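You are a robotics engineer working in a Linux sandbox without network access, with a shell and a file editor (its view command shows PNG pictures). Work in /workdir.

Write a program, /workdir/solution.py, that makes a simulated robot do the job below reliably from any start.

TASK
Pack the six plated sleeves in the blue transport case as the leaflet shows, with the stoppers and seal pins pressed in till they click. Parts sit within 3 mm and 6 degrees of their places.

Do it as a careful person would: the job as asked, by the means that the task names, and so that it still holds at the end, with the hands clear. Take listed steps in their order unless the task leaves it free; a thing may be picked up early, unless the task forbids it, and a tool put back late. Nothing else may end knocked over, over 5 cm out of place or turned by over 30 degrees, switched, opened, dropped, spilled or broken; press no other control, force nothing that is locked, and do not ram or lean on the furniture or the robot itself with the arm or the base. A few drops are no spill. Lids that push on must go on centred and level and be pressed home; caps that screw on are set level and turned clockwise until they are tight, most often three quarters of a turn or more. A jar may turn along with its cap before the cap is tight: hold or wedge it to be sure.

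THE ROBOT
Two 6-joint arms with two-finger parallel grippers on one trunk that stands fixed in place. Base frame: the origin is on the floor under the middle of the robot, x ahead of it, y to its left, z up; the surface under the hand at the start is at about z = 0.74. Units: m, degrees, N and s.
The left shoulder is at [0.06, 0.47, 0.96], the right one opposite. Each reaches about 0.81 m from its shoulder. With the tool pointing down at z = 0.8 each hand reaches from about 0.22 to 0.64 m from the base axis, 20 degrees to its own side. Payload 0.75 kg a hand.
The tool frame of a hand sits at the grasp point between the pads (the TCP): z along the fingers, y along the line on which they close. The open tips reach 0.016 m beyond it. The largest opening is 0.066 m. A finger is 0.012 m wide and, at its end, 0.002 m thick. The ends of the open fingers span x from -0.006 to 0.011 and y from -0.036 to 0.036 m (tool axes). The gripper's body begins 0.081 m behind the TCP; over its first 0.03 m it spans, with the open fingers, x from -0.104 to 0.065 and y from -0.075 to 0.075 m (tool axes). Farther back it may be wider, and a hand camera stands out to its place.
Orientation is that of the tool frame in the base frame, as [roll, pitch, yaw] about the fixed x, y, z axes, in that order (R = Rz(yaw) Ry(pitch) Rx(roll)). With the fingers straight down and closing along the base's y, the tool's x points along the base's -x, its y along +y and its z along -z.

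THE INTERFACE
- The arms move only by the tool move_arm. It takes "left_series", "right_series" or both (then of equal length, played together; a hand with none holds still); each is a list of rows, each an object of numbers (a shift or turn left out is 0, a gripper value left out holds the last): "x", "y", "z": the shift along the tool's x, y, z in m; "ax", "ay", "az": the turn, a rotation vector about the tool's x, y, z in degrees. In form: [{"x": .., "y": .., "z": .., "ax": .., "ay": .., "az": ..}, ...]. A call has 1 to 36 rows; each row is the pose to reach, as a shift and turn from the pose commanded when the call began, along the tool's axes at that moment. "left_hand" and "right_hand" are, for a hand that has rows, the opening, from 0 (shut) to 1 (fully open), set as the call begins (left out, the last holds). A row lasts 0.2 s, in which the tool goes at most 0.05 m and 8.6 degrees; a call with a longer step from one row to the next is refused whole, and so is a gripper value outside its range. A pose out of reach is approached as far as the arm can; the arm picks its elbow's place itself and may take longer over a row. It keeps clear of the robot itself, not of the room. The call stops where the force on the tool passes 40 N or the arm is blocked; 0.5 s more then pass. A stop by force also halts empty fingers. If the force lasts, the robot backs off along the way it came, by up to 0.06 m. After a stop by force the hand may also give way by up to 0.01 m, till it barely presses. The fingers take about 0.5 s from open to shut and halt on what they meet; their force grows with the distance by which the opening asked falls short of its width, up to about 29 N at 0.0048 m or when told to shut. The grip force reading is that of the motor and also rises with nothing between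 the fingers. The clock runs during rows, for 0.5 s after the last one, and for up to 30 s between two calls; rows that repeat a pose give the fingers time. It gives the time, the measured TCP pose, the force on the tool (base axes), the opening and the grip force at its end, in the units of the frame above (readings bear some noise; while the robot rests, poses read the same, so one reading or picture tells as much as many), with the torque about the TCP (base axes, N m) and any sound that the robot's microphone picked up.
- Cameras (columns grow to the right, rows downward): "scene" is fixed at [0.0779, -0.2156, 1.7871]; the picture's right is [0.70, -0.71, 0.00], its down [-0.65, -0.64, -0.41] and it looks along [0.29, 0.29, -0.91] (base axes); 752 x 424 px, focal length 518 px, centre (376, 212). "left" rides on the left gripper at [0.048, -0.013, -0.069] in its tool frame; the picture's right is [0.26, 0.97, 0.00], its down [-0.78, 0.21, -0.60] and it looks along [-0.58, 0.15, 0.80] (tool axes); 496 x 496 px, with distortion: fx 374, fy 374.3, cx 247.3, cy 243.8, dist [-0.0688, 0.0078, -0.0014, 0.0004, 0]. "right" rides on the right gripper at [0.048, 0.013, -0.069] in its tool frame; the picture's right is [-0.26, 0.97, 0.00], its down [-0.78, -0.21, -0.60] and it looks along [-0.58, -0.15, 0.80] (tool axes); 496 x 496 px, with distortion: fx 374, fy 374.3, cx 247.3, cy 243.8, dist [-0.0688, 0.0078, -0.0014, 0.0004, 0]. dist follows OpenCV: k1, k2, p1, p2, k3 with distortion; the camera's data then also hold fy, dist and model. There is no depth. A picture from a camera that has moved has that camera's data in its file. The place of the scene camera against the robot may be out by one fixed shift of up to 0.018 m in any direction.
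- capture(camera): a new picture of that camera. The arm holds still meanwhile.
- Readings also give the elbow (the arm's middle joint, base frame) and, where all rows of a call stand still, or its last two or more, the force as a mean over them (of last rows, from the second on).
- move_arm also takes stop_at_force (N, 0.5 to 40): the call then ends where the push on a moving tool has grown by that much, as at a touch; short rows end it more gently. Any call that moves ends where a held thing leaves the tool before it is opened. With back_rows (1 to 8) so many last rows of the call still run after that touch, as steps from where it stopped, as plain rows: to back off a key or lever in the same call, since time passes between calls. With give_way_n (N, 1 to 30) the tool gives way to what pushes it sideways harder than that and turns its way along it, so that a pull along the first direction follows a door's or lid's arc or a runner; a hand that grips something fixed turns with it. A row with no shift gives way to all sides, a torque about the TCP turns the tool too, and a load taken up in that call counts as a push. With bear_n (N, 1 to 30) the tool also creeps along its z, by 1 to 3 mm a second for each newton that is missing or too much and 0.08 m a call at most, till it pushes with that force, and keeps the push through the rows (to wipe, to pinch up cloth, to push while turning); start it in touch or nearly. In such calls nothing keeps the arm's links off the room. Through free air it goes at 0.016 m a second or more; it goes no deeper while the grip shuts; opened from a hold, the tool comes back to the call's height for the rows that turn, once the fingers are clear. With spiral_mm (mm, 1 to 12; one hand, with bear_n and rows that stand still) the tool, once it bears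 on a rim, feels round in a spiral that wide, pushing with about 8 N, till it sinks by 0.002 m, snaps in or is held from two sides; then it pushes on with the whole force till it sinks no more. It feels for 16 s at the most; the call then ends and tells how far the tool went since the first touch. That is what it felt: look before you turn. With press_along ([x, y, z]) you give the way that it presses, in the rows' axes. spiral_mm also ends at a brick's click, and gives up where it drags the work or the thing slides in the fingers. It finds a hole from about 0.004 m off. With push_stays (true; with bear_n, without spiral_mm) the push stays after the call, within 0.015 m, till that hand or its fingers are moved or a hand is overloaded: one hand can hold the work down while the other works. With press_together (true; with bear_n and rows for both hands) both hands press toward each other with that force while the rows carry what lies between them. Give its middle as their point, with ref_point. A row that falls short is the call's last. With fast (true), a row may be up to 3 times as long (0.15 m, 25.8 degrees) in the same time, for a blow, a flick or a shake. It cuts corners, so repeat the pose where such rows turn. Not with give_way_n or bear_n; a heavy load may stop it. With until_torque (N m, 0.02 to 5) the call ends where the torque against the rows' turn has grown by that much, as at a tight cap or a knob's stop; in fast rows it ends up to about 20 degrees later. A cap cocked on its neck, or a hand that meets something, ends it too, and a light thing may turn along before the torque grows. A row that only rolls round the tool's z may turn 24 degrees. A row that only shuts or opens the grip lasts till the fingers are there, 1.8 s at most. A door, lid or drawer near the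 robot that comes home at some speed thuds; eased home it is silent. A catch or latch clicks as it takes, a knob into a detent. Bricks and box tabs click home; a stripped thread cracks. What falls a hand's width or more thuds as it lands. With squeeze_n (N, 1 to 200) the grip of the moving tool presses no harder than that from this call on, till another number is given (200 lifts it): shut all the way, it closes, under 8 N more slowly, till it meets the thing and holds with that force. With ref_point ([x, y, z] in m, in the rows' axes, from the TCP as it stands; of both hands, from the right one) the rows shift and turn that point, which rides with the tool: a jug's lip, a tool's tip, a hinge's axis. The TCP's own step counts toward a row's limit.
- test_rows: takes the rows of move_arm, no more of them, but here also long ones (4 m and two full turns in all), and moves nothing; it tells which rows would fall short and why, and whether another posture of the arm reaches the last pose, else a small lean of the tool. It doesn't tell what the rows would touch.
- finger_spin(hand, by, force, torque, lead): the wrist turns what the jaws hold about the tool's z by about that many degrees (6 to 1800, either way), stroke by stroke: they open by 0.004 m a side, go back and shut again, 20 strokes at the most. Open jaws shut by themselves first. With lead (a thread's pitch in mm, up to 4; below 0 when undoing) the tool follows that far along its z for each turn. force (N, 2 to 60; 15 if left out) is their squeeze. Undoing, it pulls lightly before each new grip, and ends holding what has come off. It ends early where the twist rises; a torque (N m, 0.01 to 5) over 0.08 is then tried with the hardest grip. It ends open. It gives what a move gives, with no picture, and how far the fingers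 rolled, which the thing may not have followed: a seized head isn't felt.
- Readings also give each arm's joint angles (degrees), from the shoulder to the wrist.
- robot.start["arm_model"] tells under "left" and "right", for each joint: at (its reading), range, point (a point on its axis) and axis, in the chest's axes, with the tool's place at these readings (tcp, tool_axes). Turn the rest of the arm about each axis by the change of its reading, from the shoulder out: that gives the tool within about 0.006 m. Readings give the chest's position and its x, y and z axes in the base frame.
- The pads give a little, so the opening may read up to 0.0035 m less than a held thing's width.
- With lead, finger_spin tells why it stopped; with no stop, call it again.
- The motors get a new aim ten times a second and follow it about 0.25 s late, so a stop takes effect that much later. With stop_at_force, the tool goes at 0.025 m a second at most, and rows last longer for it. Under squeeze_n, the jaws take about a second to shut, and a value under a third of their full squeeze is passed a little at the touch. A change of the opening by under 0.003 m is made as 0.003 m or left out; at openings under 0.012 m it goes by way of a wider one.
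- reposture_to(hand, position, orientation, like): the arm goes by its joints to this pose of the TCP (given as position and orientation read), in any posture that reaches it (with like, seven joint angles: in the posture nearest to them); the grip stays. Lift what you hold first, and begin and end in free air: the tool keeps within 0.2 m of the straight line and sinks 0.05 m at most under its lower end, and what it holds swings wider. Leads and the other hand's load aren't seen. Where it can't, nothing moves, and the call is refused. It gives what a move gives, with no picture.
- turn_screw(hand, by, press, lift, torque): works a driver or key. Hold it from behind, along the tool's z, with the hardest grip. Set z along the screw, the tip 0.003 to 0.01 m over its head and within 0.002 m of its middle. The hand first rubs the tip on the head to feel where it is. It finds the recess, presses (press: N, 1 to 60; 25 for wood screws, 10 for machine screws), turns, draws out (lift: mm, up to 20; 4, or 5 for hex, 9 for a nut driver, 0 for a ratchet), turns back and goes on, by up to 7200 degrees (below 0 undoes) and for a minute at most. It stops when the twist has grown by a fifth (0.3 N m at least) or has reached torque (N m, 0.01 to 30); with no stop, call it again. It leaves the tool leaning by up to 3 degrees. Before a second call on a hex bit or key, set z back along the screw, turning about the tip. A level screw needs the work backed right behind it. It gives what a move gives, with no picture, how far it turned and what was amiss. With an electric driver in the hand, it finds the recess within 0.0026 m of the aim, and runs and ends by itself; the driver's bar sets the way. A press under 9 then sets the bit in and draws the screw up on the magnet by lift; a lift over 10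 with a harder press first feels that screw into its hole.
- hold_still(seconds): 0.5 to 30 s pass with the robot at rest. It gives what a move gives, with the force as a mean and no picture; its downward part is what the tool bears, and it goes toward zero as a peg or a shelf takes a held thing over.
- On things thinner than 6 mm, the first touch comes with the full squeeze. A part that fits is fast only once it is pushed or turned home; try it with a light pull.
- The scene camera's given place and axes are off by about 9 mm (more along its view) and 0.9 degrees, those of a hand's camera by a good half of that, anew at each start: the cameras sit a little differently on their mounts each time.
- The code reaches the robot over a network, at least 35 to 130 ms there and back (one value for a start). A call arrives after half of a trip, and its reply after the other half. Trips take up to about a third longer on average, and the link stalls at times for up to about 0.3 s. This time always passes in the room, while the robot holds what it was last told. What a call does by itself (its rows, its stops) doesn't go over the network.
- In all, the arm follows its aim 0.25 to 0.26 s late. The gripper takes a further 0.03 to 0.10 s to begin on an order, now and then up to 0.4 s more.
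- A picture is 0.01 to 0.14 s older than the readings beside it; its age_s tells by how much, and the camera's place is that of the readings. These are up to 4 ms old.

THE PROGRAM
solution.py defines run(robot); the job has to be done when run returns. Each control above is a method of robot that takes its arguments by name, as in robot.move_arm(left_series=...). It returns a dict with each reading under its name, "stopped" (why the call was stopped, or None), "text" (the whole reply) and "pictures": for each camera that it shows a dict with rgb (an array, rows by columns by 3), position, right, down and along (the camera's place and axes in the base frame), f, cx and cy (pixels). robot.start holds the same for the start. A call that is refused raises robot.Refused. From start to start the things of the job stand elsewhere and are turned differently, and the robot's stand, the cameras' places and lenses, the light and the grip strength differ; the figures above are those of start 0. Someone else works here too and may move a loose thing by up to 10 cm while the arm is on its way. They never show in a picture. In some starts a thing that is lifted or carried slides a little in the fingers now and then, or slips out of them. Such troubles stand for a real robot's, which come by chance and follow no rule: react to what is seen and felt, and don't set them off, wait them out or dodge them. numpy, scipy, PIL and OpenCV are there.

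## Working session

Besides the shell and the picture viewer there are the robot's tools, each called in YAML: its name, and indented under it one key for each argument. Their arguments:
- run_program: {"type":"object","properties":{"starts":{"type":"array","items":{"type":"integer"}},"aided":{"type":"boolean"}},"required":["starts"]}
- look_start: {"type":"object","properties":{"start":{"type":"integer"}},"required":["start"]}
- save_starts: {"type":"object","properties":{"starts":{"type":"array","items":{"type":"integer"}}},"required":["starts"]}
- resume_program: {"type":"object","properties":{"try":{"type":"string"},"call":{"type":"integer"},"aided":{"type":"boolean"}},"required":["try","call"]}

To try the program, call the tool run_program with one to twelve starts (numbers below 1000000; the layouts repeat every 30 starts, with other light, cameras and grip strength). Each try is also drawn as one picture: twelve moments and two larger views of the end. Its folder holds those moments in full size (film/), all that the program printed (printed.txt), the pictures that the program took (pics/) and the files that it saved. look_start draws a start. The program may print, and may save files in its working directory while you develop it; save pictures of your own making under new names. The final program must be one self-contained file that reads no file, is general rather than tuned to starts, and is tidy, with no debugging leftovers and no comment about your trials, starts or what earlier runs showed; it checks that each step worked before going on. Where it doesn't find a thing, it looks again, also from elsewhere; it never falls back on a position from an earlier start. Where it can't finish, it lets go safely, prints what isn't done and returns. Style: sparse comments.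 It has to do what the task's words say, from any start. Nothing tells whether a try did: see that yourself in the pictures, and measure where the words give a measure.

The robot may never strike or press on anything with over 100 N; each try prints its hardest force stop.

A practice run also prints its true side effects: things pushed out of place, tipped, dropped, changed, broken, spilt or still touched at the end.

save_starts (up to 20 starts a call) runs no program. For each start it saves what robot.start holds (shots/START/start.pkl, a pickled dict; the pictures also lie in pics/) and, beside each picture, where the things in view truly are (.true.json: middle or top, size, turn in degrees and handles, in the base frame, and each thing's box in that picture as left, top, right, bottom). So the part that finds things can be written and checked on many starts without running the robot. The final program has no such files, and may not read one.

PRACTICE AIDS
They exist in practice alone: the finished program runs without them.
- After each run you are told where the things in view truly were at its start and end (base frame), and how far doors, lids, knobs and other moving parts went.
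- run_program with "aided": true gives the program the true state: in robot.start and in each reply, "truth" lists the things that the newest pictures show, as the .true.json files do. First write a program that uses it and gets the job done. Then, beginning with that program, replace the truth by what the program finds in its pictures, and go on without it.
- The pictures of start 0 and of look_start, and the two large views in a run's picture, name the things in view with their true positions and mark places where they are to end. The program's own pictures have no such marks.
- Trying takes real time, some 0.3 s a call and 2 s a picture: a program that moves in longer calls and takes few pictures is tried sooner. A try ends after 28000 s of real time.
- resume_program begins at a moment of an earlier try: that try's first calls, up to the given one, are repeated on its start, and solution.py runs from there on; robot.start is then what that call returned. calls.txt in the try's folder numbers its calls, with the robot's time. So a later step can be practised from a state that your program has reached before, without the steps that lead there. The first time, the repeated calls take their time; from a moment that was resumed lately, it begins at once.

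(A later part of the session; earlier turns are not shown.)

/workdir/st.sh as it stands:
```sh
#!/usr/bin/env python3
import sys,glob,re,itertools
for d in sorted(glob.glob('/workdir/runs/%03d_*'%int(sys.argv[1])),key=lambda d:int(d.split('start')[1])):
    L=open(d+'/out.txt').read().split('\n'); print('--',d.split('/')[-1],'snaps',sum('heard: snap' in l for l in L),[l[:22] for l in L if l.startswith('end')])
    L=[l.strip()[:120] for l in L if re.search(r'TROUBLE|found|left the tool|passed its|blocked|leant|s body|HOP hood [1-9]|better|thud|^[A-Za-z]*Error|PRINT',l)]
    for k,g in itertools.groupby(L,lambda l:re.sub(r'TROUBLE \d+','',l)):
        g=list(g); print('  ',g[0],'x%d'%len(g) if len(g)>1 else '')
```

run_program:
  starts: [72,76,77,78,79,80,81,82]

```text
start 72: the program ran to its end; ended at 2095 s after 1151 calls; force stops 0; side effects: none; picture: runs/037_start72/film.png
truly, at the start (base frame, m): transport case middle [0.5, 0.13, 0.76], turned -90.0 degrees; long divider middle [0.583, 0.408, 0.765], turned -97.0 degrees; short divider middle [0.513, 0.417, 0.765], turned -97.0 degrees; short divider middle [0.548, 0.412, 0.765], turned -97.0 degrees; plated sleeve middle [0.356, 0.306, 0.769], turned -178.0 degrees; plated sleeve middle [0.742, 0.372, 0.769], turned -179.0 degrees; plated sleeve middle [0.352, 0.231, 0.769], turned 66.0 degrees; plated sleeve middle [0.343, 0.553, 0.769], turned -149.0 degrees; plated sleeve middle [0.411, -0.055, 0.769], turned 77.0 degrees; plated sleeve middle [0.585, 0.255, 0.769], turned 97.0 degrees; clear hood middle [0.554, -0.141, 0.784], turned -101.0 degrees; green stopper middle [0.616, 0.107, 0.753], turned -81.0 degrees; green stopper middle [0.431, -0.153, 0.753], turned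 -167.0 degrees; green stopper middle [0.334, -0.089, 0.753], turned 109.0 degrees; green stopper middle [0.301, 0.053, 0.753], turned -79.0 degrees; green stopper middle [0.367, -0.174, 0.753], turned -52.0 degrees
truly, at the end (base frame, m): transport case middle [0.465, 0.159, 0.76], turned -73.0 degrees; long divider middle [0.465, 0.159, 0.761], turned 107.0 degrees; short divider middle [0.471, 0.138, 0.761], turned -163.0 degrees; short divider middle [0.459, 0.181, 0.761], turned -163.0 degrees; plated sleeve middle [0.444, 0.153, 0.773], turned -134.0 degrees; plated sleeve middle [0.486, 0.167, 0.773], turned 90.0 degrees; plated sleeve middle [0.455, 0.111, 0.773], turned 65.0 degrees; plated sleeve middle [0.474, 0.208, 0.773], turned 161.0 degrees; plated sleeve middle [0.431, 0.196, 0.773], turned 94.0 degrees; plated sleeve middle [0.498, 0.123, 0.773], turned 111.0 degrees; clear hood middle [0.465, 0.159, 0.804], turned -73.0 degrees; green stopper middle [0.455, 0.111, 0.805], turned -74.0 degrees; green stopper middle [0.444, 0.153, 0.805], turned -107.0 degrees; green stopper middle [0.498, 0.123, 0.805], turned 135.0 degrees; green stopper middle [0.431, 0.196, 0.805], turned -79.0 degrees; green stopper middle [0.486, 0.167, 0.805], turned -14.0 degrees
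The case is packed and sealed.

start 76: the program ran to its end; ended at 2520 s after 1261 calls; force stops 1, the hardest at 42 N; side effects: none; picture: runs/037_start76/film.png
truly, at the start (base frame, m): transport case middle [0.619, 0.07, 0.76], turned 94.0 degrees; long divider middle [0.648, 0.441, 0.765], turned -71.0 degrees; short divider middle [0.581, 0.418, 0.765], turned -71.0 degrees; short divider middle [0.615, 0.429, 0.765], turned -71.0 degrees; plated sleeve middle [0.484, -0.069, 0.769], turned -111.0 degrees; plated sleeve middle [0.432, 0.405, 0.769], turned 169.0 degrees; plated sleeve middle [0.493, 0.399, 0.769], turned 106.0 degrees; plated sleeve middle [0.359, 0.343, 0.769], turned -144.0 degrees; plated sleeve middle [0.461, 0.236, 0.769], turned -11.0 degrees; plated sleeve middle [0.479, 0.172, 0.769], turned -178.0 degrees; clear hood middle [0.67, -0.195, 0.784], turned -96.0 degrees; green stopper middle [0.463, -0.156, 0.753], turned -4.0 degrees; green stopper middle [0.348, 0.081, 0.753], turned -104.0 degrees; green stopper middle [0.46, 0.012, 0.753], turned 114.0 degrees; green stopper middle [0.497, 0.068, 0.753], turned 116.0 degrees; green stopper middle [0.55, 0.239, 0.753], turned 16.0 degrees
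truly, at the end (base frame, m): transport case middle [0.397, -0.083, 0.76], turned 71.0 degrees; long divider middle [0.397, -0.083, 0.761], turned -109.0 degrees; short divider middle [0.405, -0.062, 0.761], turned -19.0 degrees; short divider middle [0.391, -0.104, 0.761], turned -19.0 degrees; plated sleeve middle [0.361, -0.118, 0.773], turned -151.0 degrees; plated sleeve middle [0.433, -0.05, 0.773], turned 20.0 degrees; plated sleeve middle [0.376, -0.075, 0.773], turned -84.0 degrees; plated sleeve middle [0.39, -0.032, 0.773], turned 164.0 degrees; clear hood middle [0.397, -0.082, 0.804], turned -109.0 degrees; green stopper middle [0.361, -0.118, 0.805], turned 38.0 degrees; green stopper middle [0.433, -0.05, 0.805], turned -110.0 degrees; green stopper middle [0.418, -0.089, 0.805], turned 74.0 degrees; green stopper middle [0.39, -0.032, 0.805], turned 103.0 degrees; green stopper middle [0.376, -0.075, 0.805], turned -55.0 degrees; green stopper middle [0.404, -0.133, 0.805], turned 109.0 degrees; seal pin middle [0.429, 0.009, 0.766], turned 70.0 degrees
Giving up: the seal pin has turned in the hand
Not done: 1 x seal pin.

start 77: the program ran to its end; ended at 1656 s after 872 calls; force stops 0; side effects: none; picture: runs/037_start77/film.png
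truly, at the start (base frame, m): transport case middle [0.564, -0.037, 0.76], turned -51.0 degrees; long divider middle [0.588, 0.221, 0.765], turned -64.0 degrees; short divider middle [0.525, 0.191, 0.765], turned -64.0 degrees; short divider middle [0.556, 0.206, 0.765], turned -64.0 degrees; plated sleeve middle [0.305, 0.372, 0.769], turned -103.0 degrees; plated sleeve middle [0.464, 0.336, 0.769], turned -50.0 degrees; plated sleeve middle [0.411, 0.143, 0.769], turned 80.0 degrees; plated sleeve middle [0.317, 0.184, 0.769], turned 33.0 degrees; plated sleeve middle [0.402, 0.205, 0.769], turned 114.0 degrees; plated sleeve middle [0.384, 0.298, 0.769], turned 112.0 degrees; clear hood middle [0.602, -0.331, 0.784], turned 171.0 degrees; green stopper middle [0.511, -0.197, 0.753], turned -152.0 degrees; green stopper middle [0.419, -0.06, 0.753], turned 98.0 degrees; green stopper middle [0.429, -0.278, 0.753], turned -1.0 degrees; green stopper middle [0.319, -0.344, 0.753], turned 65.0 degrees; green stopper middle [0.287, 0.012, 0.753], turned 86.0 degrees
truly, at the end (base frame, m): transport case middle [0.461, 0.043, 0.76], turned -89.0 degrees; long divider middle [0.461, 0.043, 0.761], turned -89.0 degrees; short divider middle [0.461, 0.065, 0.761], turned 1.0 degrees; short divider middle [0.461, 0.02, 0.761], turned 1.0 degrees; plated sleeve middle [0.485, -0.002, 0.773], turned 169.0 degrees; plated sleeve middle [0.44, -0.002, 0.773], turned -121.0 degrees; plated sleeve middle [0.438, 0.042, 0.773], turned 77.0 degrees; plated sleeve middle [0.437, 0.088, 0.773], turned 41.0 degrees; plated sleeve middle [0.483, 0.087, 0.773], turned 124.0 degrees; plated sleeve middle [0.483, 0.041, 0.773], turned 90.0 degrees; clear hood middle [0.461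, 0.043, 0.804], turned -89.0 degrees; green stopper middle [0.44, -0.002, 0.805], turned -147.0 degrees; green stopper middle [0.485, -0.002, 0.805], turned 67.0 degrees; green stopper middle [0.438, 0.042, 0.805], turned 124.0 degrees; green stopper middle [0.483, 0.087, 0.805], turned -45.0 degrees; green stopper middle [0.437, 0.088, 0.805], turned 144.0 degrees
The case is packed and sealed.

start 78: the program ran to its end; ended at 1651 s after 863 calls; force stops 0; side effects: none; picture: runs/037_start78/film.png
truly, at the start (base frame, m): transport case middle [0.471, 0.046, 0.76], turned -89.0 degrees; long divider middle [0.616, 0.322, 0.765], turned -82.0 degrees; short divider middle [0.546, 0.312, 0.765], turned -82.0 degrees; short divider middle [0.581, 0.317, 0.765], turned -82.0 degrees; plated sleeve middle [0.372, 0.159, 0.769], turned 162.0 degrees; plated sleeve middle [0.475, 0.268, 0.769], turned -104.0 degrees; plated sleeve middle [0.361, 0.235, 0.769], turned 40.0 degrees; plated sleeve middle [0.77, 0.259, 0.769], turned 4.0 degrees; plated sleeve middle [0.353, 0.299, 0.769], turned 170.0 degrees; plated sleeve middle [0.478, 0.204, 0.769], turned 22.0 degrees; clear hood middle [0.586, -0.257, 0.784], turned -84.0 degrees; green stopper middle [0.408, -0.231, 0.753], turned -92.0 degrees; green stopper middle [0.624, 0.092, 0.753], turned -90.0 degrees; green stopper middle [0.32, -0.098, 0.753], turned 103.0 degrees; green stopper middle [0.414, -0.176, 0.753], turned 172.0 degrees; green stopper middle [0.298, 0.075, 0.753], turned 160.0 degrees
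truly, at the end (base frame, m): transport case middle [0.476, 0.043, 0.76], turned -89.0 degrees; long divider middle [0.476, 0.043, 0.761], turned -89.0 degrees; short divider middle [0.475, 0.065, 0.761], turned 1.0 degrees; short divider middle [0.477, 0.02, 0.761], turned 1.0 degrees; plated sleeve middle [0.497, 0.088, 0.773], turned -166.0 degrees; plated sleeve middle [0.451, 0.088, 0.773], turned -125.0 degrees; plated sleeve middle [0.455, -0.003, 0.773], turned 69.0 degrees; plated sleeve middle [0.499, -0.002, 0.773], turned -61.0 degrees; plated sleeve middle [0.454, 0.042, 0.773], turned -1.0 degrees; clear hood middle [0.476, 0.043, 0.804], turned -89.0 degrees; green stopper middle [0.499, -0.002, 0.805], turned 21.0 degrees; green stopper middle [0.497, 0.043, 0.805], turned -127.0 degrees; green stopper middle [0.454, 0.042, 0.805], turned 138.0 degrees; green stopper middle [0.455, -0.003, 0.805], turned -141.0 degrees; green stopper middle [0.451, 0.088, 0.805], turned 131.0 degrees; green stopper middle [0.497, 0.088, 0.805], turned -77.0 degrees
The case is packed and sealed.

start 79: the program ran to its end; ended at 1902 s after 983 calls; force stops 0; side effects: none; picture: runs/037_start79/film.png
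truly, at the start (base frame, m): transport case middle [0.503, -0.025, 0.76], turned -93.0 degrees; long divider middle [0.614, 0.238, 0.765], turned -94.0 degrees; short divider middle [0.544, 0.243, 0.765], turned -94.0 degrees; short divider middle [0.579, 0.241, 0.765], turned -94.0 degrees; plated sleeve middle [0.357, 0.223, 0.769], turned -28.0 degrees; plated sleeve middle [0.465, 0.142, 0.769], turned -158.0 degrees; plated sleeve middle [0.373, 0.14, 0.769], turned 51.0 degrees; plated sleeve middle [0.456, 0.222, 0.769], turned 95.0 degrees; plated sleeve middle [0.598, 0.093, 0.769], turned -83.0 degrees; plated sleeve middle [0.689, 0.263, 0.769], turned 129.0 degrees; clear hood middle [0.48, -0.298, 0.784], turned 68.0 degrees; green stopper middle [0.599, -0.105, 0.753], turned -22.0 degrees; green stopper middle [0.357, -0.115, 0.753], turned 46.0 degrees; green stopper middle [0.351, -0.172, 0.753], turned 11.0 degrees; green stopper middle [0.406, 0.054, 0.753], turned 70.0 degrees; green stopper middle [0.618, -0.006, 0.753], turned -43.0 degrees
truly, at the end (base frame, m): transport case middle [0.469, 0.013, 0.76], turned -121.0 degrees; long divider middle [0.469, 0.013, 0.761], turned -121.0 degrees; short divider middle [0.48, 0.033, 0.761], turned -31.0 degrees; short divider middle [0.458, -0.006, 0.761], turned -31.0 degrees; plated sleeve middle [0.465, -0.036, 0.773], turned -165.0 degrees; plated sleeve middle [0.473, 0.064, 0.773], turned -164.0 degrees; plated sleeve middle [0.448, 0.024, 0.773], turned 29.0 degrees; plated sleeve middle [0.427, -0.015, 0.773], turned 90.0 degrees; clear hood middle [0.469, 0.014, 0.804], turned 59.0 degrees; green stopper middle [0.448, 0.024, 0.805], turned -9.0 degrees; green stopper middle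 [0.427, -0.015, 0.805], turned 34.0 degrees; green stopper middle [0.465, -0.036, 0.805], turned -33.0 degrees; green stopper middle [0.473, 0.064, 0.805], turned 56.0 degrees; green stopper middle [0.511, 0.041, 0.805], turned -21.0 degrees; green stopper middle [0.489, 0.002, 0.805], turned -56.0 degrees; seal pin middle [0.419, -0.07, 0.766], turned -59.0 degrees
The case is packed and sealed.

start 80: the program ran to its end; ended at 1730 s after 934 calls; force stops 0; side effects: none; picture: runs/037_start80/film.png
truly, at the start (base frame, m): transport case middle [0.522, 0.009, 0.76], turned -86.0 degrees; long divider middle [0.636, 0.292, 0.765], turned -70.0 degrees; short divider middle [0.57, 0.268, 0.765], turned -70.0 degrees; short divider middle [0.603, 0.28, 0.765], turned -70.0 degrees; plated sleeve middle [0.461, 0.351, 0.769], turned 50.0 degrees; plated sleeve middle [0.622, 0.119, 0.769], turned 9.0 degrees; plated sleeve middle [0.372, 0.303, 0.769], turned 126.0 degrees; plated sleeve middle [0.287, 0.165, 0.769], turned -44.0 degrees; plated sleeve middle [0.474, 0.484, 0.769], turned 135.0 degrees; plated sleeve middle [0.405, 0.187, 0.769], turned -26.0 degrees; clear hood middle [0.575, -0.323, 0.784], turned 7.0 degrees; green stopper middle [0.552, -0.203, 0.753], turned 127.0 degrees; green stopper middle [0.417, -0.201, 0.753], turned 138.0 degrees; green stopper middle [0.296, -0.187, 0.753], turned 70.0 degrees; green stopper middle [0.299, -0.103, 0.753], turned 60.0 degrees; green stopper middle [0.417, -0.118, 0.753], turned 115.0 degrees
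truly, at the end (base frame, m): transport case middle [0.479, 0.093, 0.76], turned -91.0 degrees; long divider middle [0.479, 0.093, 0.761], turned -91.0 degrees; short divider middle [0.479, 0.116, 0.761], turned -1.0 degrees; short divider middle [0.478, 0.071, 0.761], turned -1.0 degrees; plated sleeve middle [0.457, 0.139, 0.773], turned 27.0 degrees; plated sleeve middle [0.501, 0.094, 0.773], turned 40.0 degrees; plated sleeve middle [0.501, 0.049, 0.773], turned 175.0 degrees; plated sleeve middle [0.456, 0.049, 0.773], turned -44.0 degrees; plated sleeve middle [0.502, 0.138, 0.773], turned 91.0 degrees; plated sleeve middle [0.458, 0.094, 0.773], turned -49.0 degrees; clear hood middle [0.479, 0.093, 0.804], turned 89.0 degrees; green stopper middle [0.458, 0.094, 0.805], turned -156.0 degrees; green stopper middle [0.501, 0.049, 0.805], turned -101.0 degrees; green stopper middle [0.502, 0.138, 0.805], turned 143.0 degrees; green stopper middle [0.501, 0.094, 0.805], turned 104.0 degrees; green stopper middle [0.456, 0.049, 0.805], turned 36.0 degrees
The case is packed and sealed.

start 81: the program ran to its end; ended at 1806 s after 902 calls; force stops 0; side effects: none; picture: runs/037_start81/film.png
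truly, at the start (base frame, m): transport case middle [0.5, 0.03, 0.76], turned -90.0 degrees; long divider middle [0.572, 0.342, 0.765], turned -69.0 degrees; short divider middle [0.507, 0.317, 0.765], turned -69.0 degrees; short divider middle [0.539, 0.33, 0.765], turned -69.0 degrees; plated sleeve middle [0.367, 0.17, 0.769], turned 88.0 degrees; plated sleeve middle [0.426, 0.273, 0.769], turned 53.0 degrees; plated sleeve middle [0.461, 0.2, 0.769], turned 50.0 degrees; plated sleeve middle [0.312, -0.08, 0.769], turned 41.0 degrees; plated sleeve middle [0.407, 0.059, 0.769], turned -130.0 degrees; plated sleeve middle [0.749, 0.323, 0.769], turned -73.0 degrees; clear hood middle [0.653, -0.302, 0.784], turned 151.0 degrees; green stopper middle [0.404, -0.056, 0.753], turned 172.0 degrees; green stopper middle [0.607, -0.062, 0.753], turned 177.0 degrees; green stopper middle [0.392, -0.127, 0.753], turned -51.0 degrees; green stopper middle [0.307, 0.22, 0.753], turned 57.0 degrees; green stopper middle [0.65, -0.131, 0.753], turned -128.0 degrees
truly, at the end (base frame, m): transport case middle [0.507, 0.027, 0.76], turned -90.0 degrees; long divider middle [0.507, 0.027, 0.761], turned -90.0 degrees; short divider middle [0.507, 0.004, 0.761], turned 0.0 degrees; short divider middle [0.507, 0.05, 0.761], turned 0.0 degrees; plated sleeve middle [0.483, -0.019, 0.773], turned 12.0 degrees; plated sleeve middle [0.53, 0.027, 0.773], turned -5.0 degrees; plated sleeve middle [0.485, 0.027, 0.773], turned 18.0 degrees; plated sleeve middle [0.53, 0.072, 0.773], turned 73.0 degrees; plated sleeve middle [0.485, 0.072, 0.773], turned -124.0 degrees; plated sleeve middle [0.528, -0.018, 0.773], turned -153.0 degrees; clear hood middle [0.507, 0.027,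 0.804], turned -90.0 degrees; green stopper middle [0.485, 0.072, 0.805], turned -170.0 degrees; green stopper middle [0.53, 0.027, 0.805], turned 175.0 degrees; green stopper middle [0.528, -0.018, 0.805], turned -125.0 degrees; green stopper middle [0.485, 0.027, 0.805], turned 142.0 degrees; green stopper middle [0.53, 0.072, 0.805], turned -90.0 degrees
The case is packed and sealed.

start 82: the program ran to its end; ended at 1685 s after 918 calls; force stops 0; side effects: none; picture: runs/037_start82/film.png
truly, at the start (base frame, m): transport case middle [0.514, 0.075, 0.76], turned -4.0 degrees; long divider middle [0.601, 0.378, 0.765], turned -68.0 degrees; short divider middle [0.536, 0.351, 0.765], turned -68.0 degrees; short divider middle [0.568, 0.364, 0.765], turned -68.0 degrees; plated sleeve middle [0.616, 0.204, 0.769], turned 65.0 degrees; plated sleeve middle [0.302, 0.398, 0.769], turned 122.0 degrees; plated sleeve middle [0.305, 0.329, 0.769], turned 51.0 degrees; plated sleeve middle [0.451, 0.315, 0.769], turned -94.0 degrees; plated sleeve middle [0.414, 0.251, 0.769], turned -112.0 degrees; plated sleeve middle [0.51, 0.206, 0.769], turned -48.0 degrees; clear hood middle [0.528, -0.199, 0.784], turned -90.0 degrees; green stopper middle [0.436, -0.237, 0.753], turned -37.0 degrees; green stopper middle [0.285, 0.024, 0.753], turned -63.0 degrees; green stopper middle [0.345, -0.158, 0.753], turned -114.0 degrees; green stopper middle [0.31, -0.106, 0.753], turned 7.0 degrees; green stopper middle [0.403, 0.187, 0.753], turned -173.0 degrees
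truly, at the end (base frame, m): transport case middle [0.472, 0.098, 0.76], turned -75.0 degrees; long divider middle [0.472, 0.098, 0.761], turned -75.0 degrees; short divider middle [0.466, 0.12, 0.761], turned 15.0 degrees; plated sleeve middle [0.506, 0.06, 0.773], turned 74.0 degrees; plated sleeve middle [0.493, 0.104, 0.773], turned 126.0 degrees; plated sleeve middle [0.439, 0.137, 0.773], turned 39.0 degrees; plated sleeve middle [0.449, 0.092, 0.773], turned -121.0 degrees; plated sleeve middle [0.482, 0.148, 0.773], turned -109.0 degrees; plated sleeve middle [0.462, 0.049, 0.773], turned -30.0 degrees; clear hood middle [0.473, 0.098, 0.804], turned -75.0 degrees; green stopper middle [0.482, 0.148, 0.805], turned 9.0 degrees; green stopper middle [0.449, 0.092, 0.805], turned 152.0 degrees; green stopper middle [0.462, 0.049, 0.805], turned 47.0 degrees; green stopper middle [0.439, 0.137, 0.805], turned -178.0 degrees; green stopper middle [0.506, 0.06, 0.805], turned 148.0 degrees; seal pin middle [0.497, 0.005, 0.766], turned -96.0 degrees
The case is packed and sealed.
```

```bash
cd /workdir && sed -i 's/|AUDIT//' st.sh && ./st.sh 37
```

```text
-- 037_start72 snaps 8 ['end real 2541 cpu 92 [']
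   better [0.46 0.16] 105.00000000000001 ['seal pin', 'seal pin'] 17.994323223277384 
   [call 484] stopped in row 4 (left hand): the held thing left the tool; the commanded pose is now the measured one [] 
   TROUBLE 484 the sleeve slipped from the hand 
   TROUBLE 992 the seal pin does not click in x3
   PRINT The case is packed and sealed. 
-- 037_start76 snaps 7 ['end real 3036 cpu 84 [']
   better [ 0.4  -0.08] 75.0 ['stopper'] 18.787057722709147 
   [call 374] stopped in row 9 (left hand): the held thing left the tool; the commanded pose is now the measured one [] 
   TROUBLE 374 the sleeve slipped from the hand 
   TROUBLE 986 the seal pin does not click in x2
   [call 1057] stopped in row 2 (right hand): the force on the tool passed its limit at 42 N (the readings are from after t 
   TROUBLE 1061 the seal pin has turned in the hand 
   TROUBLE 1072 something lies under the seal pin 
   TROUBLE 1076 the seal pin has turned in the hand 
   TROUBLE 1094 something lies under the seal pin 
   TROUBLE 1117 the seal pin has turned in the hand x5
   PRINT Giving up: the seal pin has turned in the hand 
   PRINT Not done: 1 x seal pin. 
-- 037_start77 snaps 8 ['end real 1693 cpu 65 [']
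   better [0.46 0.04] 90.0 [] 9.63653356723255 
   TROUBLE 520 lost sight of the stopper 
   PRINT The case is packed and sealed. 
-- 037_start78 snaps 8 ['end real 1706 cpu 66 [']
   PRINT The case is packed and sealed. 
-- 037_start79 snaps 8 ['end real 2068 cpu 77 [']
   better [0.46 0.02] 59.99999999999999 [] 13.47089299199388 
   TROUBLE 415 lost sight of the sleeve x3
   PRINT The case is packed and sealed. 
-- 037_start80 snaps 8 ['end real 1943 cpu 76 [']
   better [0.48 0.1 ] 90.0 [] 9.051845294792408 
   TROUBLE 504 lost sight of the stopper 
   PRINT The case is packed and sealed. 
-- 037_start81 snaps 8 ['end real 1836 cpu 72 [']
   better [0.5  0.03] 89.58119405881624 ['seal pin'] 13.379438355415907 
   TROUBLE 373 lost sight of the sleeve 
   PRINT The case is packed and sealed. 
-- 037_start82 snaps 8 ['end real 1756 cpu 80 [']
   better [0.46 0.1 ] 105.00000000000001 [] 7.426092130676645 
   [call 274] stopped in row 9 (left hand): the held thing left the tool; the commanded pose is now the measured one [] 
   TROUBLE 274 the sleeve slipped from the hand 
   [call 444] stopped in row 9 (left hand): the held thing left the tool; the commanded pose is now the measured one [] 
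   TROUBLE 444 the sleeve slipped from the hand 
   PRINT The case is packed and sealed. 
```

```bash
cd /workdir && F='settle|lower|bring|TRUE'; grep -vE "$F" runs/037_start76/out.txt | sed -n '/seal pin$/,$p' | sed -n '1,200p' | grep -vE "^   (off|measure .* case)" | cut -c1-150 | sed -n '1,110p'
```

```text
== call 872 t 1743.4 real 1816 seal pin
  workload 2.4724772055435977 [] 0
== call 872 t 1743.4 real 1816 seal pin
   left [0.42 0.31 0.75] goal 1 cost 6.8 skew 0 grasp [ 1.3  0.  24. ] tilt 60
   measure 875 seal pin 64 64 [ 0.4 -0.9 -0.7 -0.  -0.   0.8] sd [0.16 0.19 0.95]
   measure 877 seal pin 69 69 [ 0.1  0.7 -0.1  0.  -0.   0.1] sd [0.11 0.15 0.81]
   gripped 0.0164 [-0.2 -0.5 -0.9 -0.  -0.3 -0.2] q [-38.04  39.92  96.43  25.09  64.94  35.42]
   in hand 888 seal pin [(57, 58), (57, 58), (57, 58)] [ 0.2  0.   0.  -0.1  0.1  0.1] w 0.0164
== call 888 t 1774.3 real 1848 seal pin
   left [0.42 0.31 0.78] goal 1 cost 6.7 skew 0 grasp [ 1.3  0.  24. ] tilt 60
   in hand 891 seal pin [(52, 58), (55, 59), (57, 60)] [-0.1 -0.   0.1  0.  -0.1 -0. ] w 0.0164
   HOP seal pin 0 11.3
   [call 900] None ['heard: snap']
    press 16 [ -0.49   1.08 -11.43] F [-4.9  2.3 20.6] 1
   measure 904 seal pin 47 47 [ 0.2  0.4  0.9  0.   0.  -0. ] sd [0.18 1.   0.29]
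   SEAT [ 98.    0.3   9.6  -0.   -0.1 179.7]
== call 905 t 1799.5 real 1902 seal pin
   left [0.35 0.2  0.75] goal None cost 15.2 skew 0 grasp [ 1.5 -0.  24. ] tilt 90
   measure 907 seal pin 50 57 [ 0.5 -1.1 -0.2 -0.  -0.   0.3] sd [0.56 0.27 0.87]
   measure 909 seal pin 66 68 [-0.2  0.1 -0.  -0.   0.   0.2] sd [0.3  0.16 0.74]
   gripped 0.0165 [ 1.2  0.3 -0.6  0.1  0.3 -0.3] q [-42.79  28.56 111.73  -1.23  40.18  -9.35]
   in hand 917 seal pin [(44, 45), (46, 47), (45, 47)] [ 0.5 -0.   0.2 -0.  -0.1  0.1] w 0.0165
== call 917 t 1820.6 real 1924 seal pin
   left [0.35 0.2  0.78] goal None cost 15.2 skew 0 grasp [ 1.5 -0.  24. ] tilt 90
   in hand 919 seal pin [(44, 46), (45, 47), (44, 47)] [ 0.1 -0.  -0.  -0.  -0.2  0.1] w 0.0165
== call 924 t 1835.1 real 1943 seal pin
   right [0.35 0.09 0.75] goal 0 cost 9.7 skew 0 grasp [ 1.1 -0.  24. ] tilt 50
   measure 928 seal pin 48 59 [-1.8  3.2  0.1  0.  -0.1  0.5] sd [0.76 0.5  0.65]
   measure 930 seal pin 42 58 [ 0.6 -0.4  0.5  0.  -0.1 -0.7] sd [0.83 0.28 0.59]
   gripped 0.0165 [ 0.   0.5  0.2 -0.6  0.6  0.5] q [ 73.46  57.62  63.13 -49.39  44.35  88.01]
   in hand 941 seal pin [(14, 28), (16, 29), (16, 28)] [-0.2  0.  -0.1  0.   0.1  0. ] w 0.0165
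== call 941 t 1871.3 real 1981 seal pin
   right [0.35 0.1  0.78] goal 0 cost 8.3 skew 0 grasp [ 1.1 -0.  24. ] tilt 50
   in hand 944 seal pin [(19, 29), (25, 34), (28, 36)] [ 0.   0.1 -0.4 -0.1 -4.  -0.2] w 0.0165
   in hand 948 seal pin [(25, 32), (24, 33), (23, 32)] [-0.   0.   0.  -0.  -0.1 -0. ] w 0.0165
   HOP seal pin 0 14.7
   in hand 957 seal pin [(21, 32), (23, 35), (22, 36)] [-0.   0.  -0.  -0.  -0.2 -0. ] w 0.0165
   HOP seal pin 1 14.7
   in hand 963 seal pin [(17, 32), (19, 35), (20, 35)] [ 0.   0.   0.  -0.  -0.1 -0. ] w 0.0165
   HOP seal pin 2 14.5
   in hand 973 seal pin [(17, 32), (17, 32), (18, 28)] [ 0. -0.  0. -0. -0.  0.] w 0.0165
   HOP seal pin 3 14.5
   in hand 981 seal pin [(26, 32), (27, 32), (28, 32)] [0. 0. 0. 0. 0. 0.] w 0.0165
   HOP seal pin 4 14.5
== call 986 t 1936.4 real 2132 seal pin
TROUBLE 986 the seal pin does not click in
== call 987 t 1939.7 real 2139 seal pin
   right [ 0.38 -0.18  0.79] goal 0 cost 8.6 skew 0 grasp [ 1.1 -0.  24. ] tilt 50
   in hand 989 seal pin [(19, 32), (17, 35), (19, 33)] [-0.  0.  0. -0.  0. -0.] w 0.0165
   HOP seal pin 5 14.5
   in hand 996 seal pin [(18, 32), (18, 35), (20, 35)] [-0.  0. -0. -0. -0. -0.] w 0.0165
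   HOP seal pin 6 14.8
   in hand 1003 seal pin [(23, 32), (20, 33), (23, 35)] [-0.   0.  -0.  -0.  -0.2 -0. ] w 0.0165
   HOP seal pin 7 14.7
   in hand 1011 seal pin [(17, 32), (22, 35), (24, 36)] [-0.   0.  -0.  -0.  -0.2 -0. ] w 0.0165
   HOP seal pin 8 14.2
    press 22 [  0.49  -4.84 -10.03] F [ 1.9  1.4 16.5] 0
   in hand 1026 seal pin [(27, 34), (27, 35), (29, 35)] [ 0.4 -0.   0.2 -0.   0.3 -0. ] w 0.0165
   HOP seal pin 9 13.8
    press 28 [ 5.6  -7.87 -9.3 ] F [ 3.8 -2.6 21.6] 0
== call 1040 t 2005.9 real 2309 seal pin
TROUBLE 1040 the seal pin does not click in
== call 1041 t 2009.2 real 2313 seal pin
   right [ 0.38 -0.18  0.79] goal 0 cost 8.7 skew 0 grasp [ 1.1 -0.  24. ] tilt 50
   in hand 1043 seal pin [(5, 35), (19, 36), (22, 37)] [ 1.6  0.1  0.3  0.4 -3.4  0.5] w 0.0165
   HOP seal pin 10 1.9
   [call 1057] stopped in row 2 (right hand): the force on the tool passed its limit at 42 N (the readings are from after the stop); the commanded pos
    press 25 [  2.19  -4.97 -15.7 ] F [-1.4 -4.6 24.7] 0
   in hand 1061 seal pin [(9, 35), (14, 41), (16, 42)] [-0.   0.  -0.  -0.  -0.1 -0. ] w 0.016
== call 1061 t 2033.4 real 2363 seal pin
TROUBLE 1061 the seal pin has turned in the hand
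   carry seal pin [ 0.38 -0.18  0.8 ] right cost 8.9 skew 0 to [0.33 0.18] 0
   in hand 1066 seal pin [(0, 34), (6, 40), (14, 41)] [0. 0. 0. 0. 0. 0.] w 0.0159
== call 1072 t 2063.0 real 2395 seal pin
TROUBLE 1072 something lies under the seal pin
== call 1073 t 2066.2 real 2399 seal pin
   right [0.32 0.16 0.77] goal 0 cost 9.6 skew 0 grasp [ 1.1 -0.  24. ] tilt 50
   in hand 1076 seal pin [(2, 33), (10, 39), (15, 41)] [ 2.2  0.2  0.8  0.1 -1.6  0.2] w 0.0157
== call 1076 t 2081.6 real 2415 seal pin
TROUBLE 1076 the seal pin has turned in the hand
   carry seal pin [ 0.38 -0.18  0.79] right cost 8.7 skew 0 to [0.35 0.16] 4
   in hand 1080 seal pin [(2, 33), (5, 38), (13, 40)] [0.1 0.  0.1 0.  0.1 0. ] w 0.0157
   in hand 1084 seal pin [(2, 33), (5, 35), (13, 42)] [0.1 0.  0.1 0.  0.1 0. ] w 0.0157
   in hand 1088 seal pin [(2, 33), (5, 36), (16, 42)] [0.1 0.  0.1 0.  0.1 0. ] w 0.0157
== call 1094 t 2111.6 real 2453 seal pin
TROUBLE 1094 something lies under the seal pin
== call 1101 t 2130.4 real 2473 seal pin
  workload 2.4707488814379452 [] 0
== call 1101 t 2130.4 real 2473 seal pin
   right [ 0.57 -0.11  0.75] goal 0 cost 7.3 skew 0 grasp [ 1.2  0.  24. ] tilt 55
   measure 1104 seal pin 27 64 [ 1.2 -1.4 -1.2  0.   0.  -0.8] sd [0.34 0.23 1.25]
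   measure 1106 seal pin 26 68 [ 1.  -1.3 -1.6  0.1  0.  -0.3] sd [0.29 0.28 1.19]
   gripped 0.0164 [-0.4 -0.1 -0.5  0.4 -0.3 -0.5] q [ 28.87  50.11  76.01  36.77  30.91 120.32]
   in hand 1114 seal pin [(4, 57), (6, 54), (14, 51)] [-0.   0.   0.  -0.   0.1  0. ] w 0.0164
== call 1114 t 2152.3 real 2496 seal pin
   right [ 0.57 -0.11  0.78] goal 0 cost 6.3 skew 0 grasp [ 1.2  0.  24. ] tilt 55
   in hand 1117 seal pin [(9, 57), (8, 57), (12, 57)] [ 0.1  0.   0.1 -0.   0.1  0. ] w 0.0164
== call 1117 t 2165.8 real 2513 seal pin
TROUBLE 1117 the seal pin has turned in the hand
   carry seal pin [ 0.38 -0.18  0.79] right cost 6.2 skew 0 to [0.35 0.14] 20
   in hand 1121 seal pin [(4, 57), (7, 54), (16, 51)] [-0.   0.  -0.  -0.   0.1  0. ] w 0.0164
== call 1128 t 2196.3 real 2548 seal pin
  workload 2.4707488814379452 [] 0
== call 1128 t 2196.3 real 2548 seal pin
   right [0.35 0.12 0.75] goal 0 cost 8.9 skew 0 grasp [ 1.2  0.  24. ] tilt 55
   measure 1130 seal pin 36 71 [ 1.7  2.6  0.3 -0.   0.  -3. ] sd [0.21 0.2  1.1 ]
   measure 1132 seal pin 33 67 [ 0.2  0.1  0.1  0.  -0.  -0.3] sd [0.23 0.25 1.1 ]
   gripped 0.0165 [ 0.5 -0.  -0.6 -0.1 -0.  -0.3] q [ 61.38  55.14  66.57  20.    27.42 149.78]
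   in hand 1142 seal pin [(9, 55), (16, 56), (18, 56)] [ 0.1  0.1  0.8 -0.4  1.6  0.4] w 0.0165
== call 1142 t 2216.7 real 2570 seal pin
```

```bash
cd /workdir && python3 rv.py 37_76 4 0.66 909 928 930 941 944 948 981 1026 1061 1104 1106 1114 && echo ok
```

```text
ok
```

View /workdir/v/a.png

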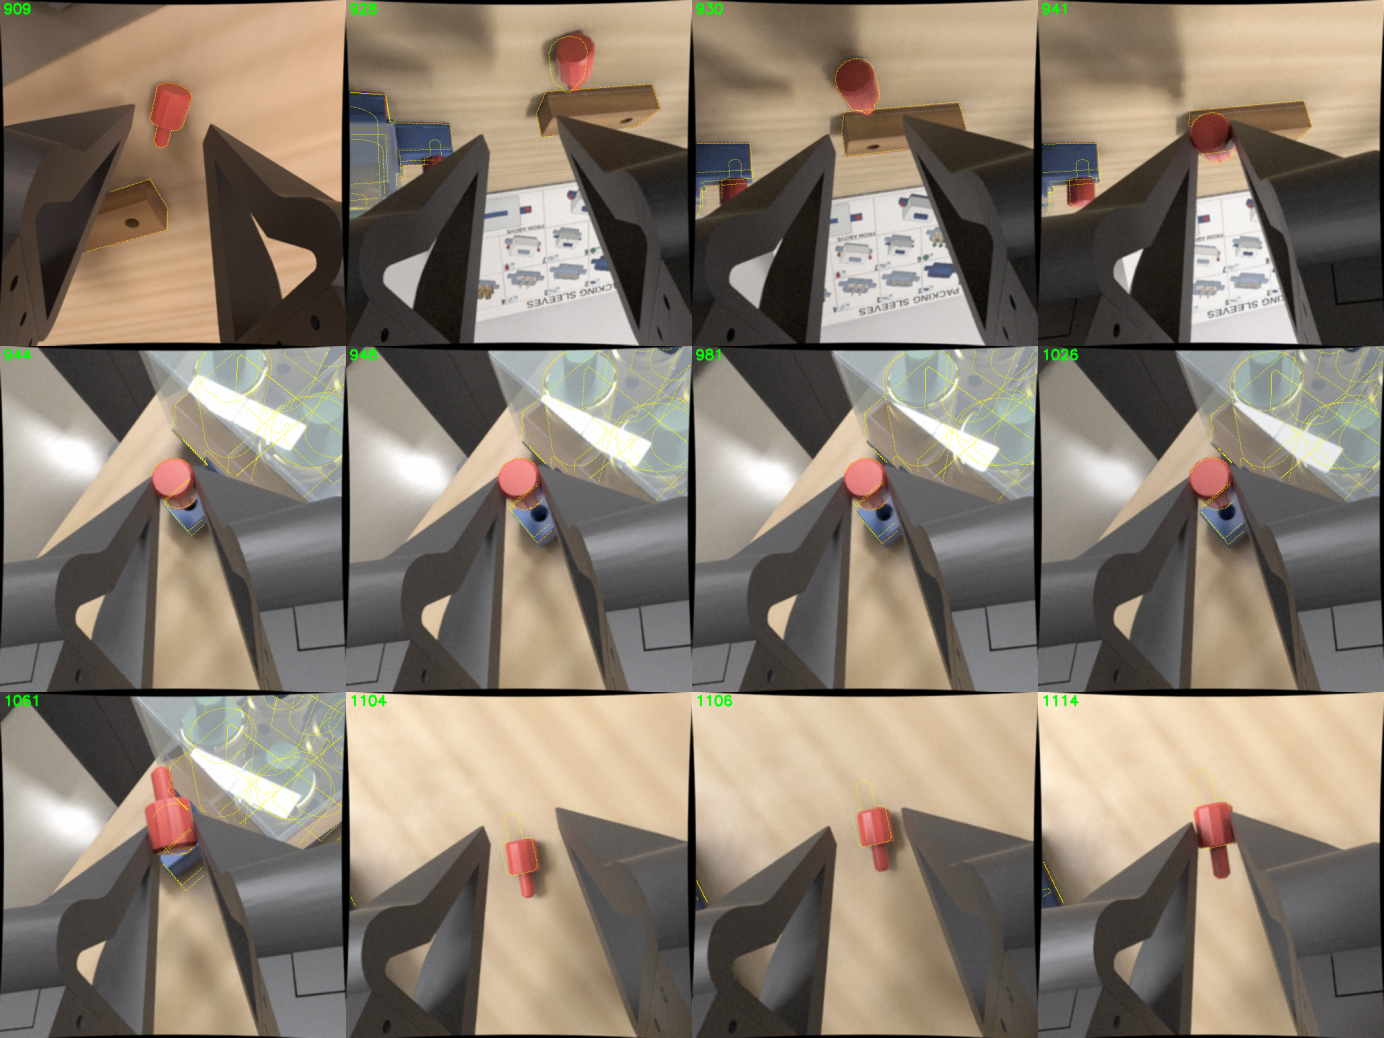

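```bash
cd /workdir && F='settle|lower|bring|TRUE'; grep -vE "$F" runs/037_start76/out.txt | sed -n '/== call 941/,/== call 986/p' | grep -E "measure|off" | head -8 | cut -c1-150; echo; grep -vE "$F" runs/037_start72/out.txt | sed -n '/seal pin$/,$p' | grep -A200 -E '== call 9[0-9][0-9]' | grep -vE "^   off" | cut -c1-130 | sed -n '1,95p'
```

```text
   measure 944 case 26 31 [-2.   0.1  0.  -0.   0.  -1.3] sd [2.47 0.68 1.5 ]
   off [-6.6 -1.3 -0.3  0.   4.7  0.5]
   measure 948 case 32 35 [-0.8  0.1  0.  -0.   0.   0.4] sd [2.   0.56 1.5 ]
   off [-0.8  0.2  0.  -0.3  1.1 -0.1]
   measure 957 case 30 35 [-0.2  0.1 -0.  -0.   0.   0.1] sd [1.96 0.54 1.5 ]
   off [-0.2 -0.3 -0.4 -0.   0.2  0. ]
   measure 963 case 30 36 [-0.5  0.3  0.  -0.1  0.   0.4] sd [1.82 0.54 1.5 ]
   off [-0.1  0.6  0.  -0.  -0.2  0.1]

== call 905 t 1723.5 real 1804 seal pin
   left [ 0.35 -0.03  0.78] goal 1 cost 6.8 skew 0 grasp [ 1.3  0.  24. ] tilt 60
   in hand 908 seal pin [(57, 66), (57, 66), (57, 66)] [ 0.  -0.   0.1  0.1  0.1 -0.1] w 0.0167
   measure 908 case 182 210 [ 0.2  1.2 -0.1 -0.2 -0.3  0.4] sd [0.28 0.23 0.24]
   HOP seal pin 0 13.1
   [call 917] None ['heard: snap']
    press 19 [ -0.53   0.37 -12.19] F [-2.5 -0.6 17.9] 1
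   measure 921 case 46 66 [-0.8 -0.8  0.3 -0.  -0.1 -1. ] sd [0.85 0.86 0.3 ]
   measure 921 seal pin 55 56 [-1.2  1.1  0.5 -0.   0.  -0. ] sd [0.09 0.76 0.24]
   SEAT [ 98.9   0.7   9.2  -0.   -0.  159.8]
== call 922 t 1752.6 real 1864 seal pin
   right [0.37 0.03 0.75] goal 0 cost 11.1 skew 0 grasp [ 1.1 -0.  24. ] tilt 50
   measure 926 seal pin 55 64 [ 0.1 -1.  -0.5  0.  -0.1 -0. ] sd [0.79 0.13 0.67]
   measure 928 seal pin 58 73 [-0.4 -0.   0.   0.  -0.1 -0.6] sd [0.54 0.15 0.44]
   gripped 0.0167 [-1.4  0.5 -0.3 -0.2 -0.2 -0. ] q [ 70.95  49.14  82.42 -64.1   32.62  96.97]
   in hand 938 seal pin [(0, 36), (28, 35), (29, 36)] [-1.3 -0.  -1.   0.  -0.9 -0.3] w 0.0167
== call 938 t 1785.8 real 1897 seal pin
   right [0.37 0.03 0.78] goal 0 cost 9.9 skew 0 grasp [ 1.1 -0.  24. ] tilt 50
   in hand 941 seal pin [(22, 36), (26, 39), (28, 40)] [ 0.2  0.   0.1  0.  -0.3 -0. ] w 0.0167
   measure 941 case 59 77 [ 0.6  1.2  0.4 -0.  -0.  -0. ] sd [1.02 1.11 1.23]
   in hand 945 seal pin [(25, 36), (27, 39), (28, 37)] [ 0.   0.  -0.  -0.  -0.2 -0. ] w 0.0167
   measure 945 case 49 78 [ 0.8  0.7  0.5 -0.  -0.1 -0.6] sd [1.1  1.2  1.25]
   HOP seal pin 0 15.8
   in hand 953 seal pin [(27, 37), (29, 40), (32, 41)] [ 0.   0.  -0.  -0.  -0.2 -0. ] w 0.0167
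   measure 953 case 47 78 [ 0.4  1.2 -0.4  0.   0.  -0.5] sd [1.03 1.07 1.14]
   HOP seal pin 1 16.9
   in hand 962 seal pin [(28, 37), (30, 40), (30, 40)] [ 0.   0.  -0.  -0.  -0.2 -0. ] w 0.0167
   measure 962 case 47 71 [ 2.3  1.8 -1.2  0.1  0.1 -1.4] sd [0.75 0.55 0.98]
   HOP seal pin 2 17.9
   in hand 968 seal pin [(25, 37), (26, 39), (23, 34)] [ 0.   0.  -0.  -0.  -0.2 -0. ] w 0.0167
   measure 968 case 43 71 [-1.5 -1.7 -0.8  0.   0.1  1.2] sd [1.1  1.07 1.22]
   in hand 972 seal pin [(27, 39), (29, 40), (32, 41)] [ 0.   0.  -0.  -0.  -0.2 -0. ] w 0.0167
   measure 972 case 42 77 [ 0.4  0.6 -0.7  0.   0.1 -0.3] sd [1.06 1.05 1.16]
   HOP seal pin 3 17.3
   in hand 980 seal pin [(26, 39), (29, 40), (28, 40)] [-0.   0.  -0.1 -0.  -0.4 -0. ] w 0.0167
   measure 980 case 37 65 [ 2.1  1.7 -1.5  0.1  0.2 -1.4] sd [0.77 0.51 1.04]
   in hand 984 seal pin [(27, 40), (28, 40), (31, 40)] [ 0.   0.  -0.  -0.  -0.4 -0. ] w 0.0167
   measure 984 case 41 75 [-0.3 -0.3 -1.3  0.1  0.1 -0.1] sd [0.69 0.51 0.97]
   HOP seal pin 4 18.0
== call 992 t 1859.7 real 2094 seal pin
TROUBLE 992 the seal pin does not click in
== call 993 t 1862.9 real 2101 seal pin
   right [0.49 0.07 0.79] goal 0 cost 10.4 skew 0 grasp [ 1.1 -0.  24. ] tilt 50
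   in hand 995 seal pin [(25, 40), (26, 40), (30, 40)] [ 0.  -0.  -0.  -0.  -0.2 -0. ] w 0.0167
   measure 995 case 42 72 [ 1.1  0.6 -1.5  0.1  0.1 -0.1] sd [0.84 0.57 1.05]
   HOP seal pin 5 18.4
   in hand 1002 seal pin [(25, 40), (26, 39), (25, 40)] [ 0. -0. -0.  0. -0.  0.] w 0.0167
   measure 1002 case 37 66 [-0.   0.3 -1.9  0.1  0.2 -0.1] sd [0.71 0.5  0.96]
   in hand 1004 seal pin [(27, 40), (25, 40), (26, 40)] [-0.  -0.  -0.  -0.  -0.3 -0. ] w 0.0167
   measure 1004 case 41 74 [ 0.5 -0.4 -1.7  0.1  0.1 -0.2] sd [0.97 0.49 1.12]
   HOP seal pin 6 18.6
   in hand 1016 seal pin [(22, 38), (26, 38), (27, 37)] [-0.6  0.  -0.2  0.   0.2  0. ] w 0.0167
   measure 1016 case 37 68 [-0.8  0.  -0.9  0.   0.1 -0.2] sd [0.69 0.48 0.92]
   in hand 1019 seal pin [(24, 37), (24, 38), (20, 34)] [-0.2  0.  -0.   0.   0.  -0. ] w 0.0167
   measure 1019 case 37 71 [-0.  -0.6 -1.   0.   0.1  0.2] sd [0.72 0.5  0.96]
   HOP seal pin 7 18.5
   in hand 1024 seal pin [(18, 37), (19, 35), (23, 33)] [-0.1  0.   0.   0.   0.2  0. ] w 0.0167
   measure 1024 case 44 70 [-0.7 -0.4 -0.8  0.   0.1  0.5] sd [0.65 0.46 0.93]
   HOP seal pin 8 18.7
   in hand 1031 seal pin [(23, 40), (23, 40), (22, 36)] [-0.1  0.   0.   0.  -0.1 -0. ] w 0.0167
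   measure 1031 case 44 68 [ 0.4  0.1 -1.6  0.1  0.2  0.2] sd [0.91 0.73 1.01]
   HOP seal pin 9 19.7
== call 1038 t 1919.4 real 2244 seal pin
TROUBLE 1038 the seal pin does not click in
== call 1039 t 1922.6 real 2250 seal pin
   right [0.49 0.07 0.79] goal 0 cost 10.5 skew 0 grasp [ 1.1 -0.  24. ] tilt 50
   in hand 1041 seal pin [(19, 40), (20, 40), (20, 33)] [-0.   0.   0.   0.  -0.1 -0. ] w 0.0167
   measure 1041 case 32 71 [ 0.5  0.2 -1.3  0.1  0.1 -0.1] sd [0.92 0.54 1.15]
   HOP seal pin 10 15.7
   in hand 1053 seal pin [(23, 40), (25, 40), (24, 39)] [-0.   0.   0.   0.  -0.1  0. ] w 0.0167
   measure 1053 case 35 74 [-0.  -0.1 -1.4  0.1  0.2  0.5] sd [0.92 0.85 1.03]
   HOP seal pin 11 17.7
   in hand 1060 seal pin [(26, 40), (27, 40), (29, 41)] [ 0.   0.   0.   0.  -0.3 -0. ] w 0.0167
   measure 1060 case 32 69 [-0.6 -0.9 -0.7  0.   0.1  0.8] sd [1.37 1.23 1.24]
   HOP seal pin 12 17.5
   in hand 1067 seal pin [(25, 40), (27, 40), (28, 39)] [-0.   0.   0.   0.  -0.1  0. ] w 0.0167
   measure 1067 case 32 70 [ 0.3 -0.2 -1.3  0.1  0.1  0.4] sd [0.87 0.74 1.04]
   HOP seal pin 13 17.4
   in hand 1073 seal pin [(23, 40), (25, 39), (25, 37)] [-0.  0.  0.  0.  0. -0.] w 0.0167
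   measure 1073 case 34 65 [-1.5 -1.6 -0.6  0.   0.1  1.5] sd [1.36 1.31 1.32]
   in hand 1077 seal pin [(27, 40), (29, 39), (29, 39)] [ 0.   0.   0.   0.  -0.2 -0. ] w 0.0167
   measure 1077 case 39 69 [-1.1 -1.1 -0.2 -0.   0.   0.7] sd [1.36 1.42 1.3 ]
   HOP seal pin 14 17.8
== call 1081 t 1976.6 real 2359 seal pin
TROUBLE 1081 the seal pin does not click in
   carry seal pin [0.49 0.07 0.79] right cost 8.6 skew 0 to [ 0.37 -0.12] 0
   in hand 1085 seal pin [(19, 40), (24, 36), (26, 35)] [-0.6  0.   0.8  0.1  2.  -0.3] w 0.0167
== call 1090 t 2000.5 real 2386 seal pin
  workload 3.7710178350192427 [] 0
== call 1090 t 2000.5 real 2386 seal pin
   right [ 0.38 -0.13  0.75] goal 0 cost 7.7 skew 0 grasp [ 1.1  0.  24. ] tilt 50
   measure 1093 seal pin 64 64 [ 0.1  0.6 -0.8 -0.   0.  -0.5] sd [0.21 0.13 0.93]
   measure 1095 seal pin 66 72 [-0.1 -0.  -1.4  0.   0.1  0.1] sd [0.22 0.12 0.76]
   gripped 0.0167 [-1.3 -0.4 -0.5 -0.1 -0.8 -0.5] q [31.56 50.6  79.84 34.7  67.69 49.65]
   in hand 1103 seal pin [(48, 65), (55, 67), (57, 64)] [-0.2 -0.  -0.1  0.1  0.6 -0.2] w 0.0167
```

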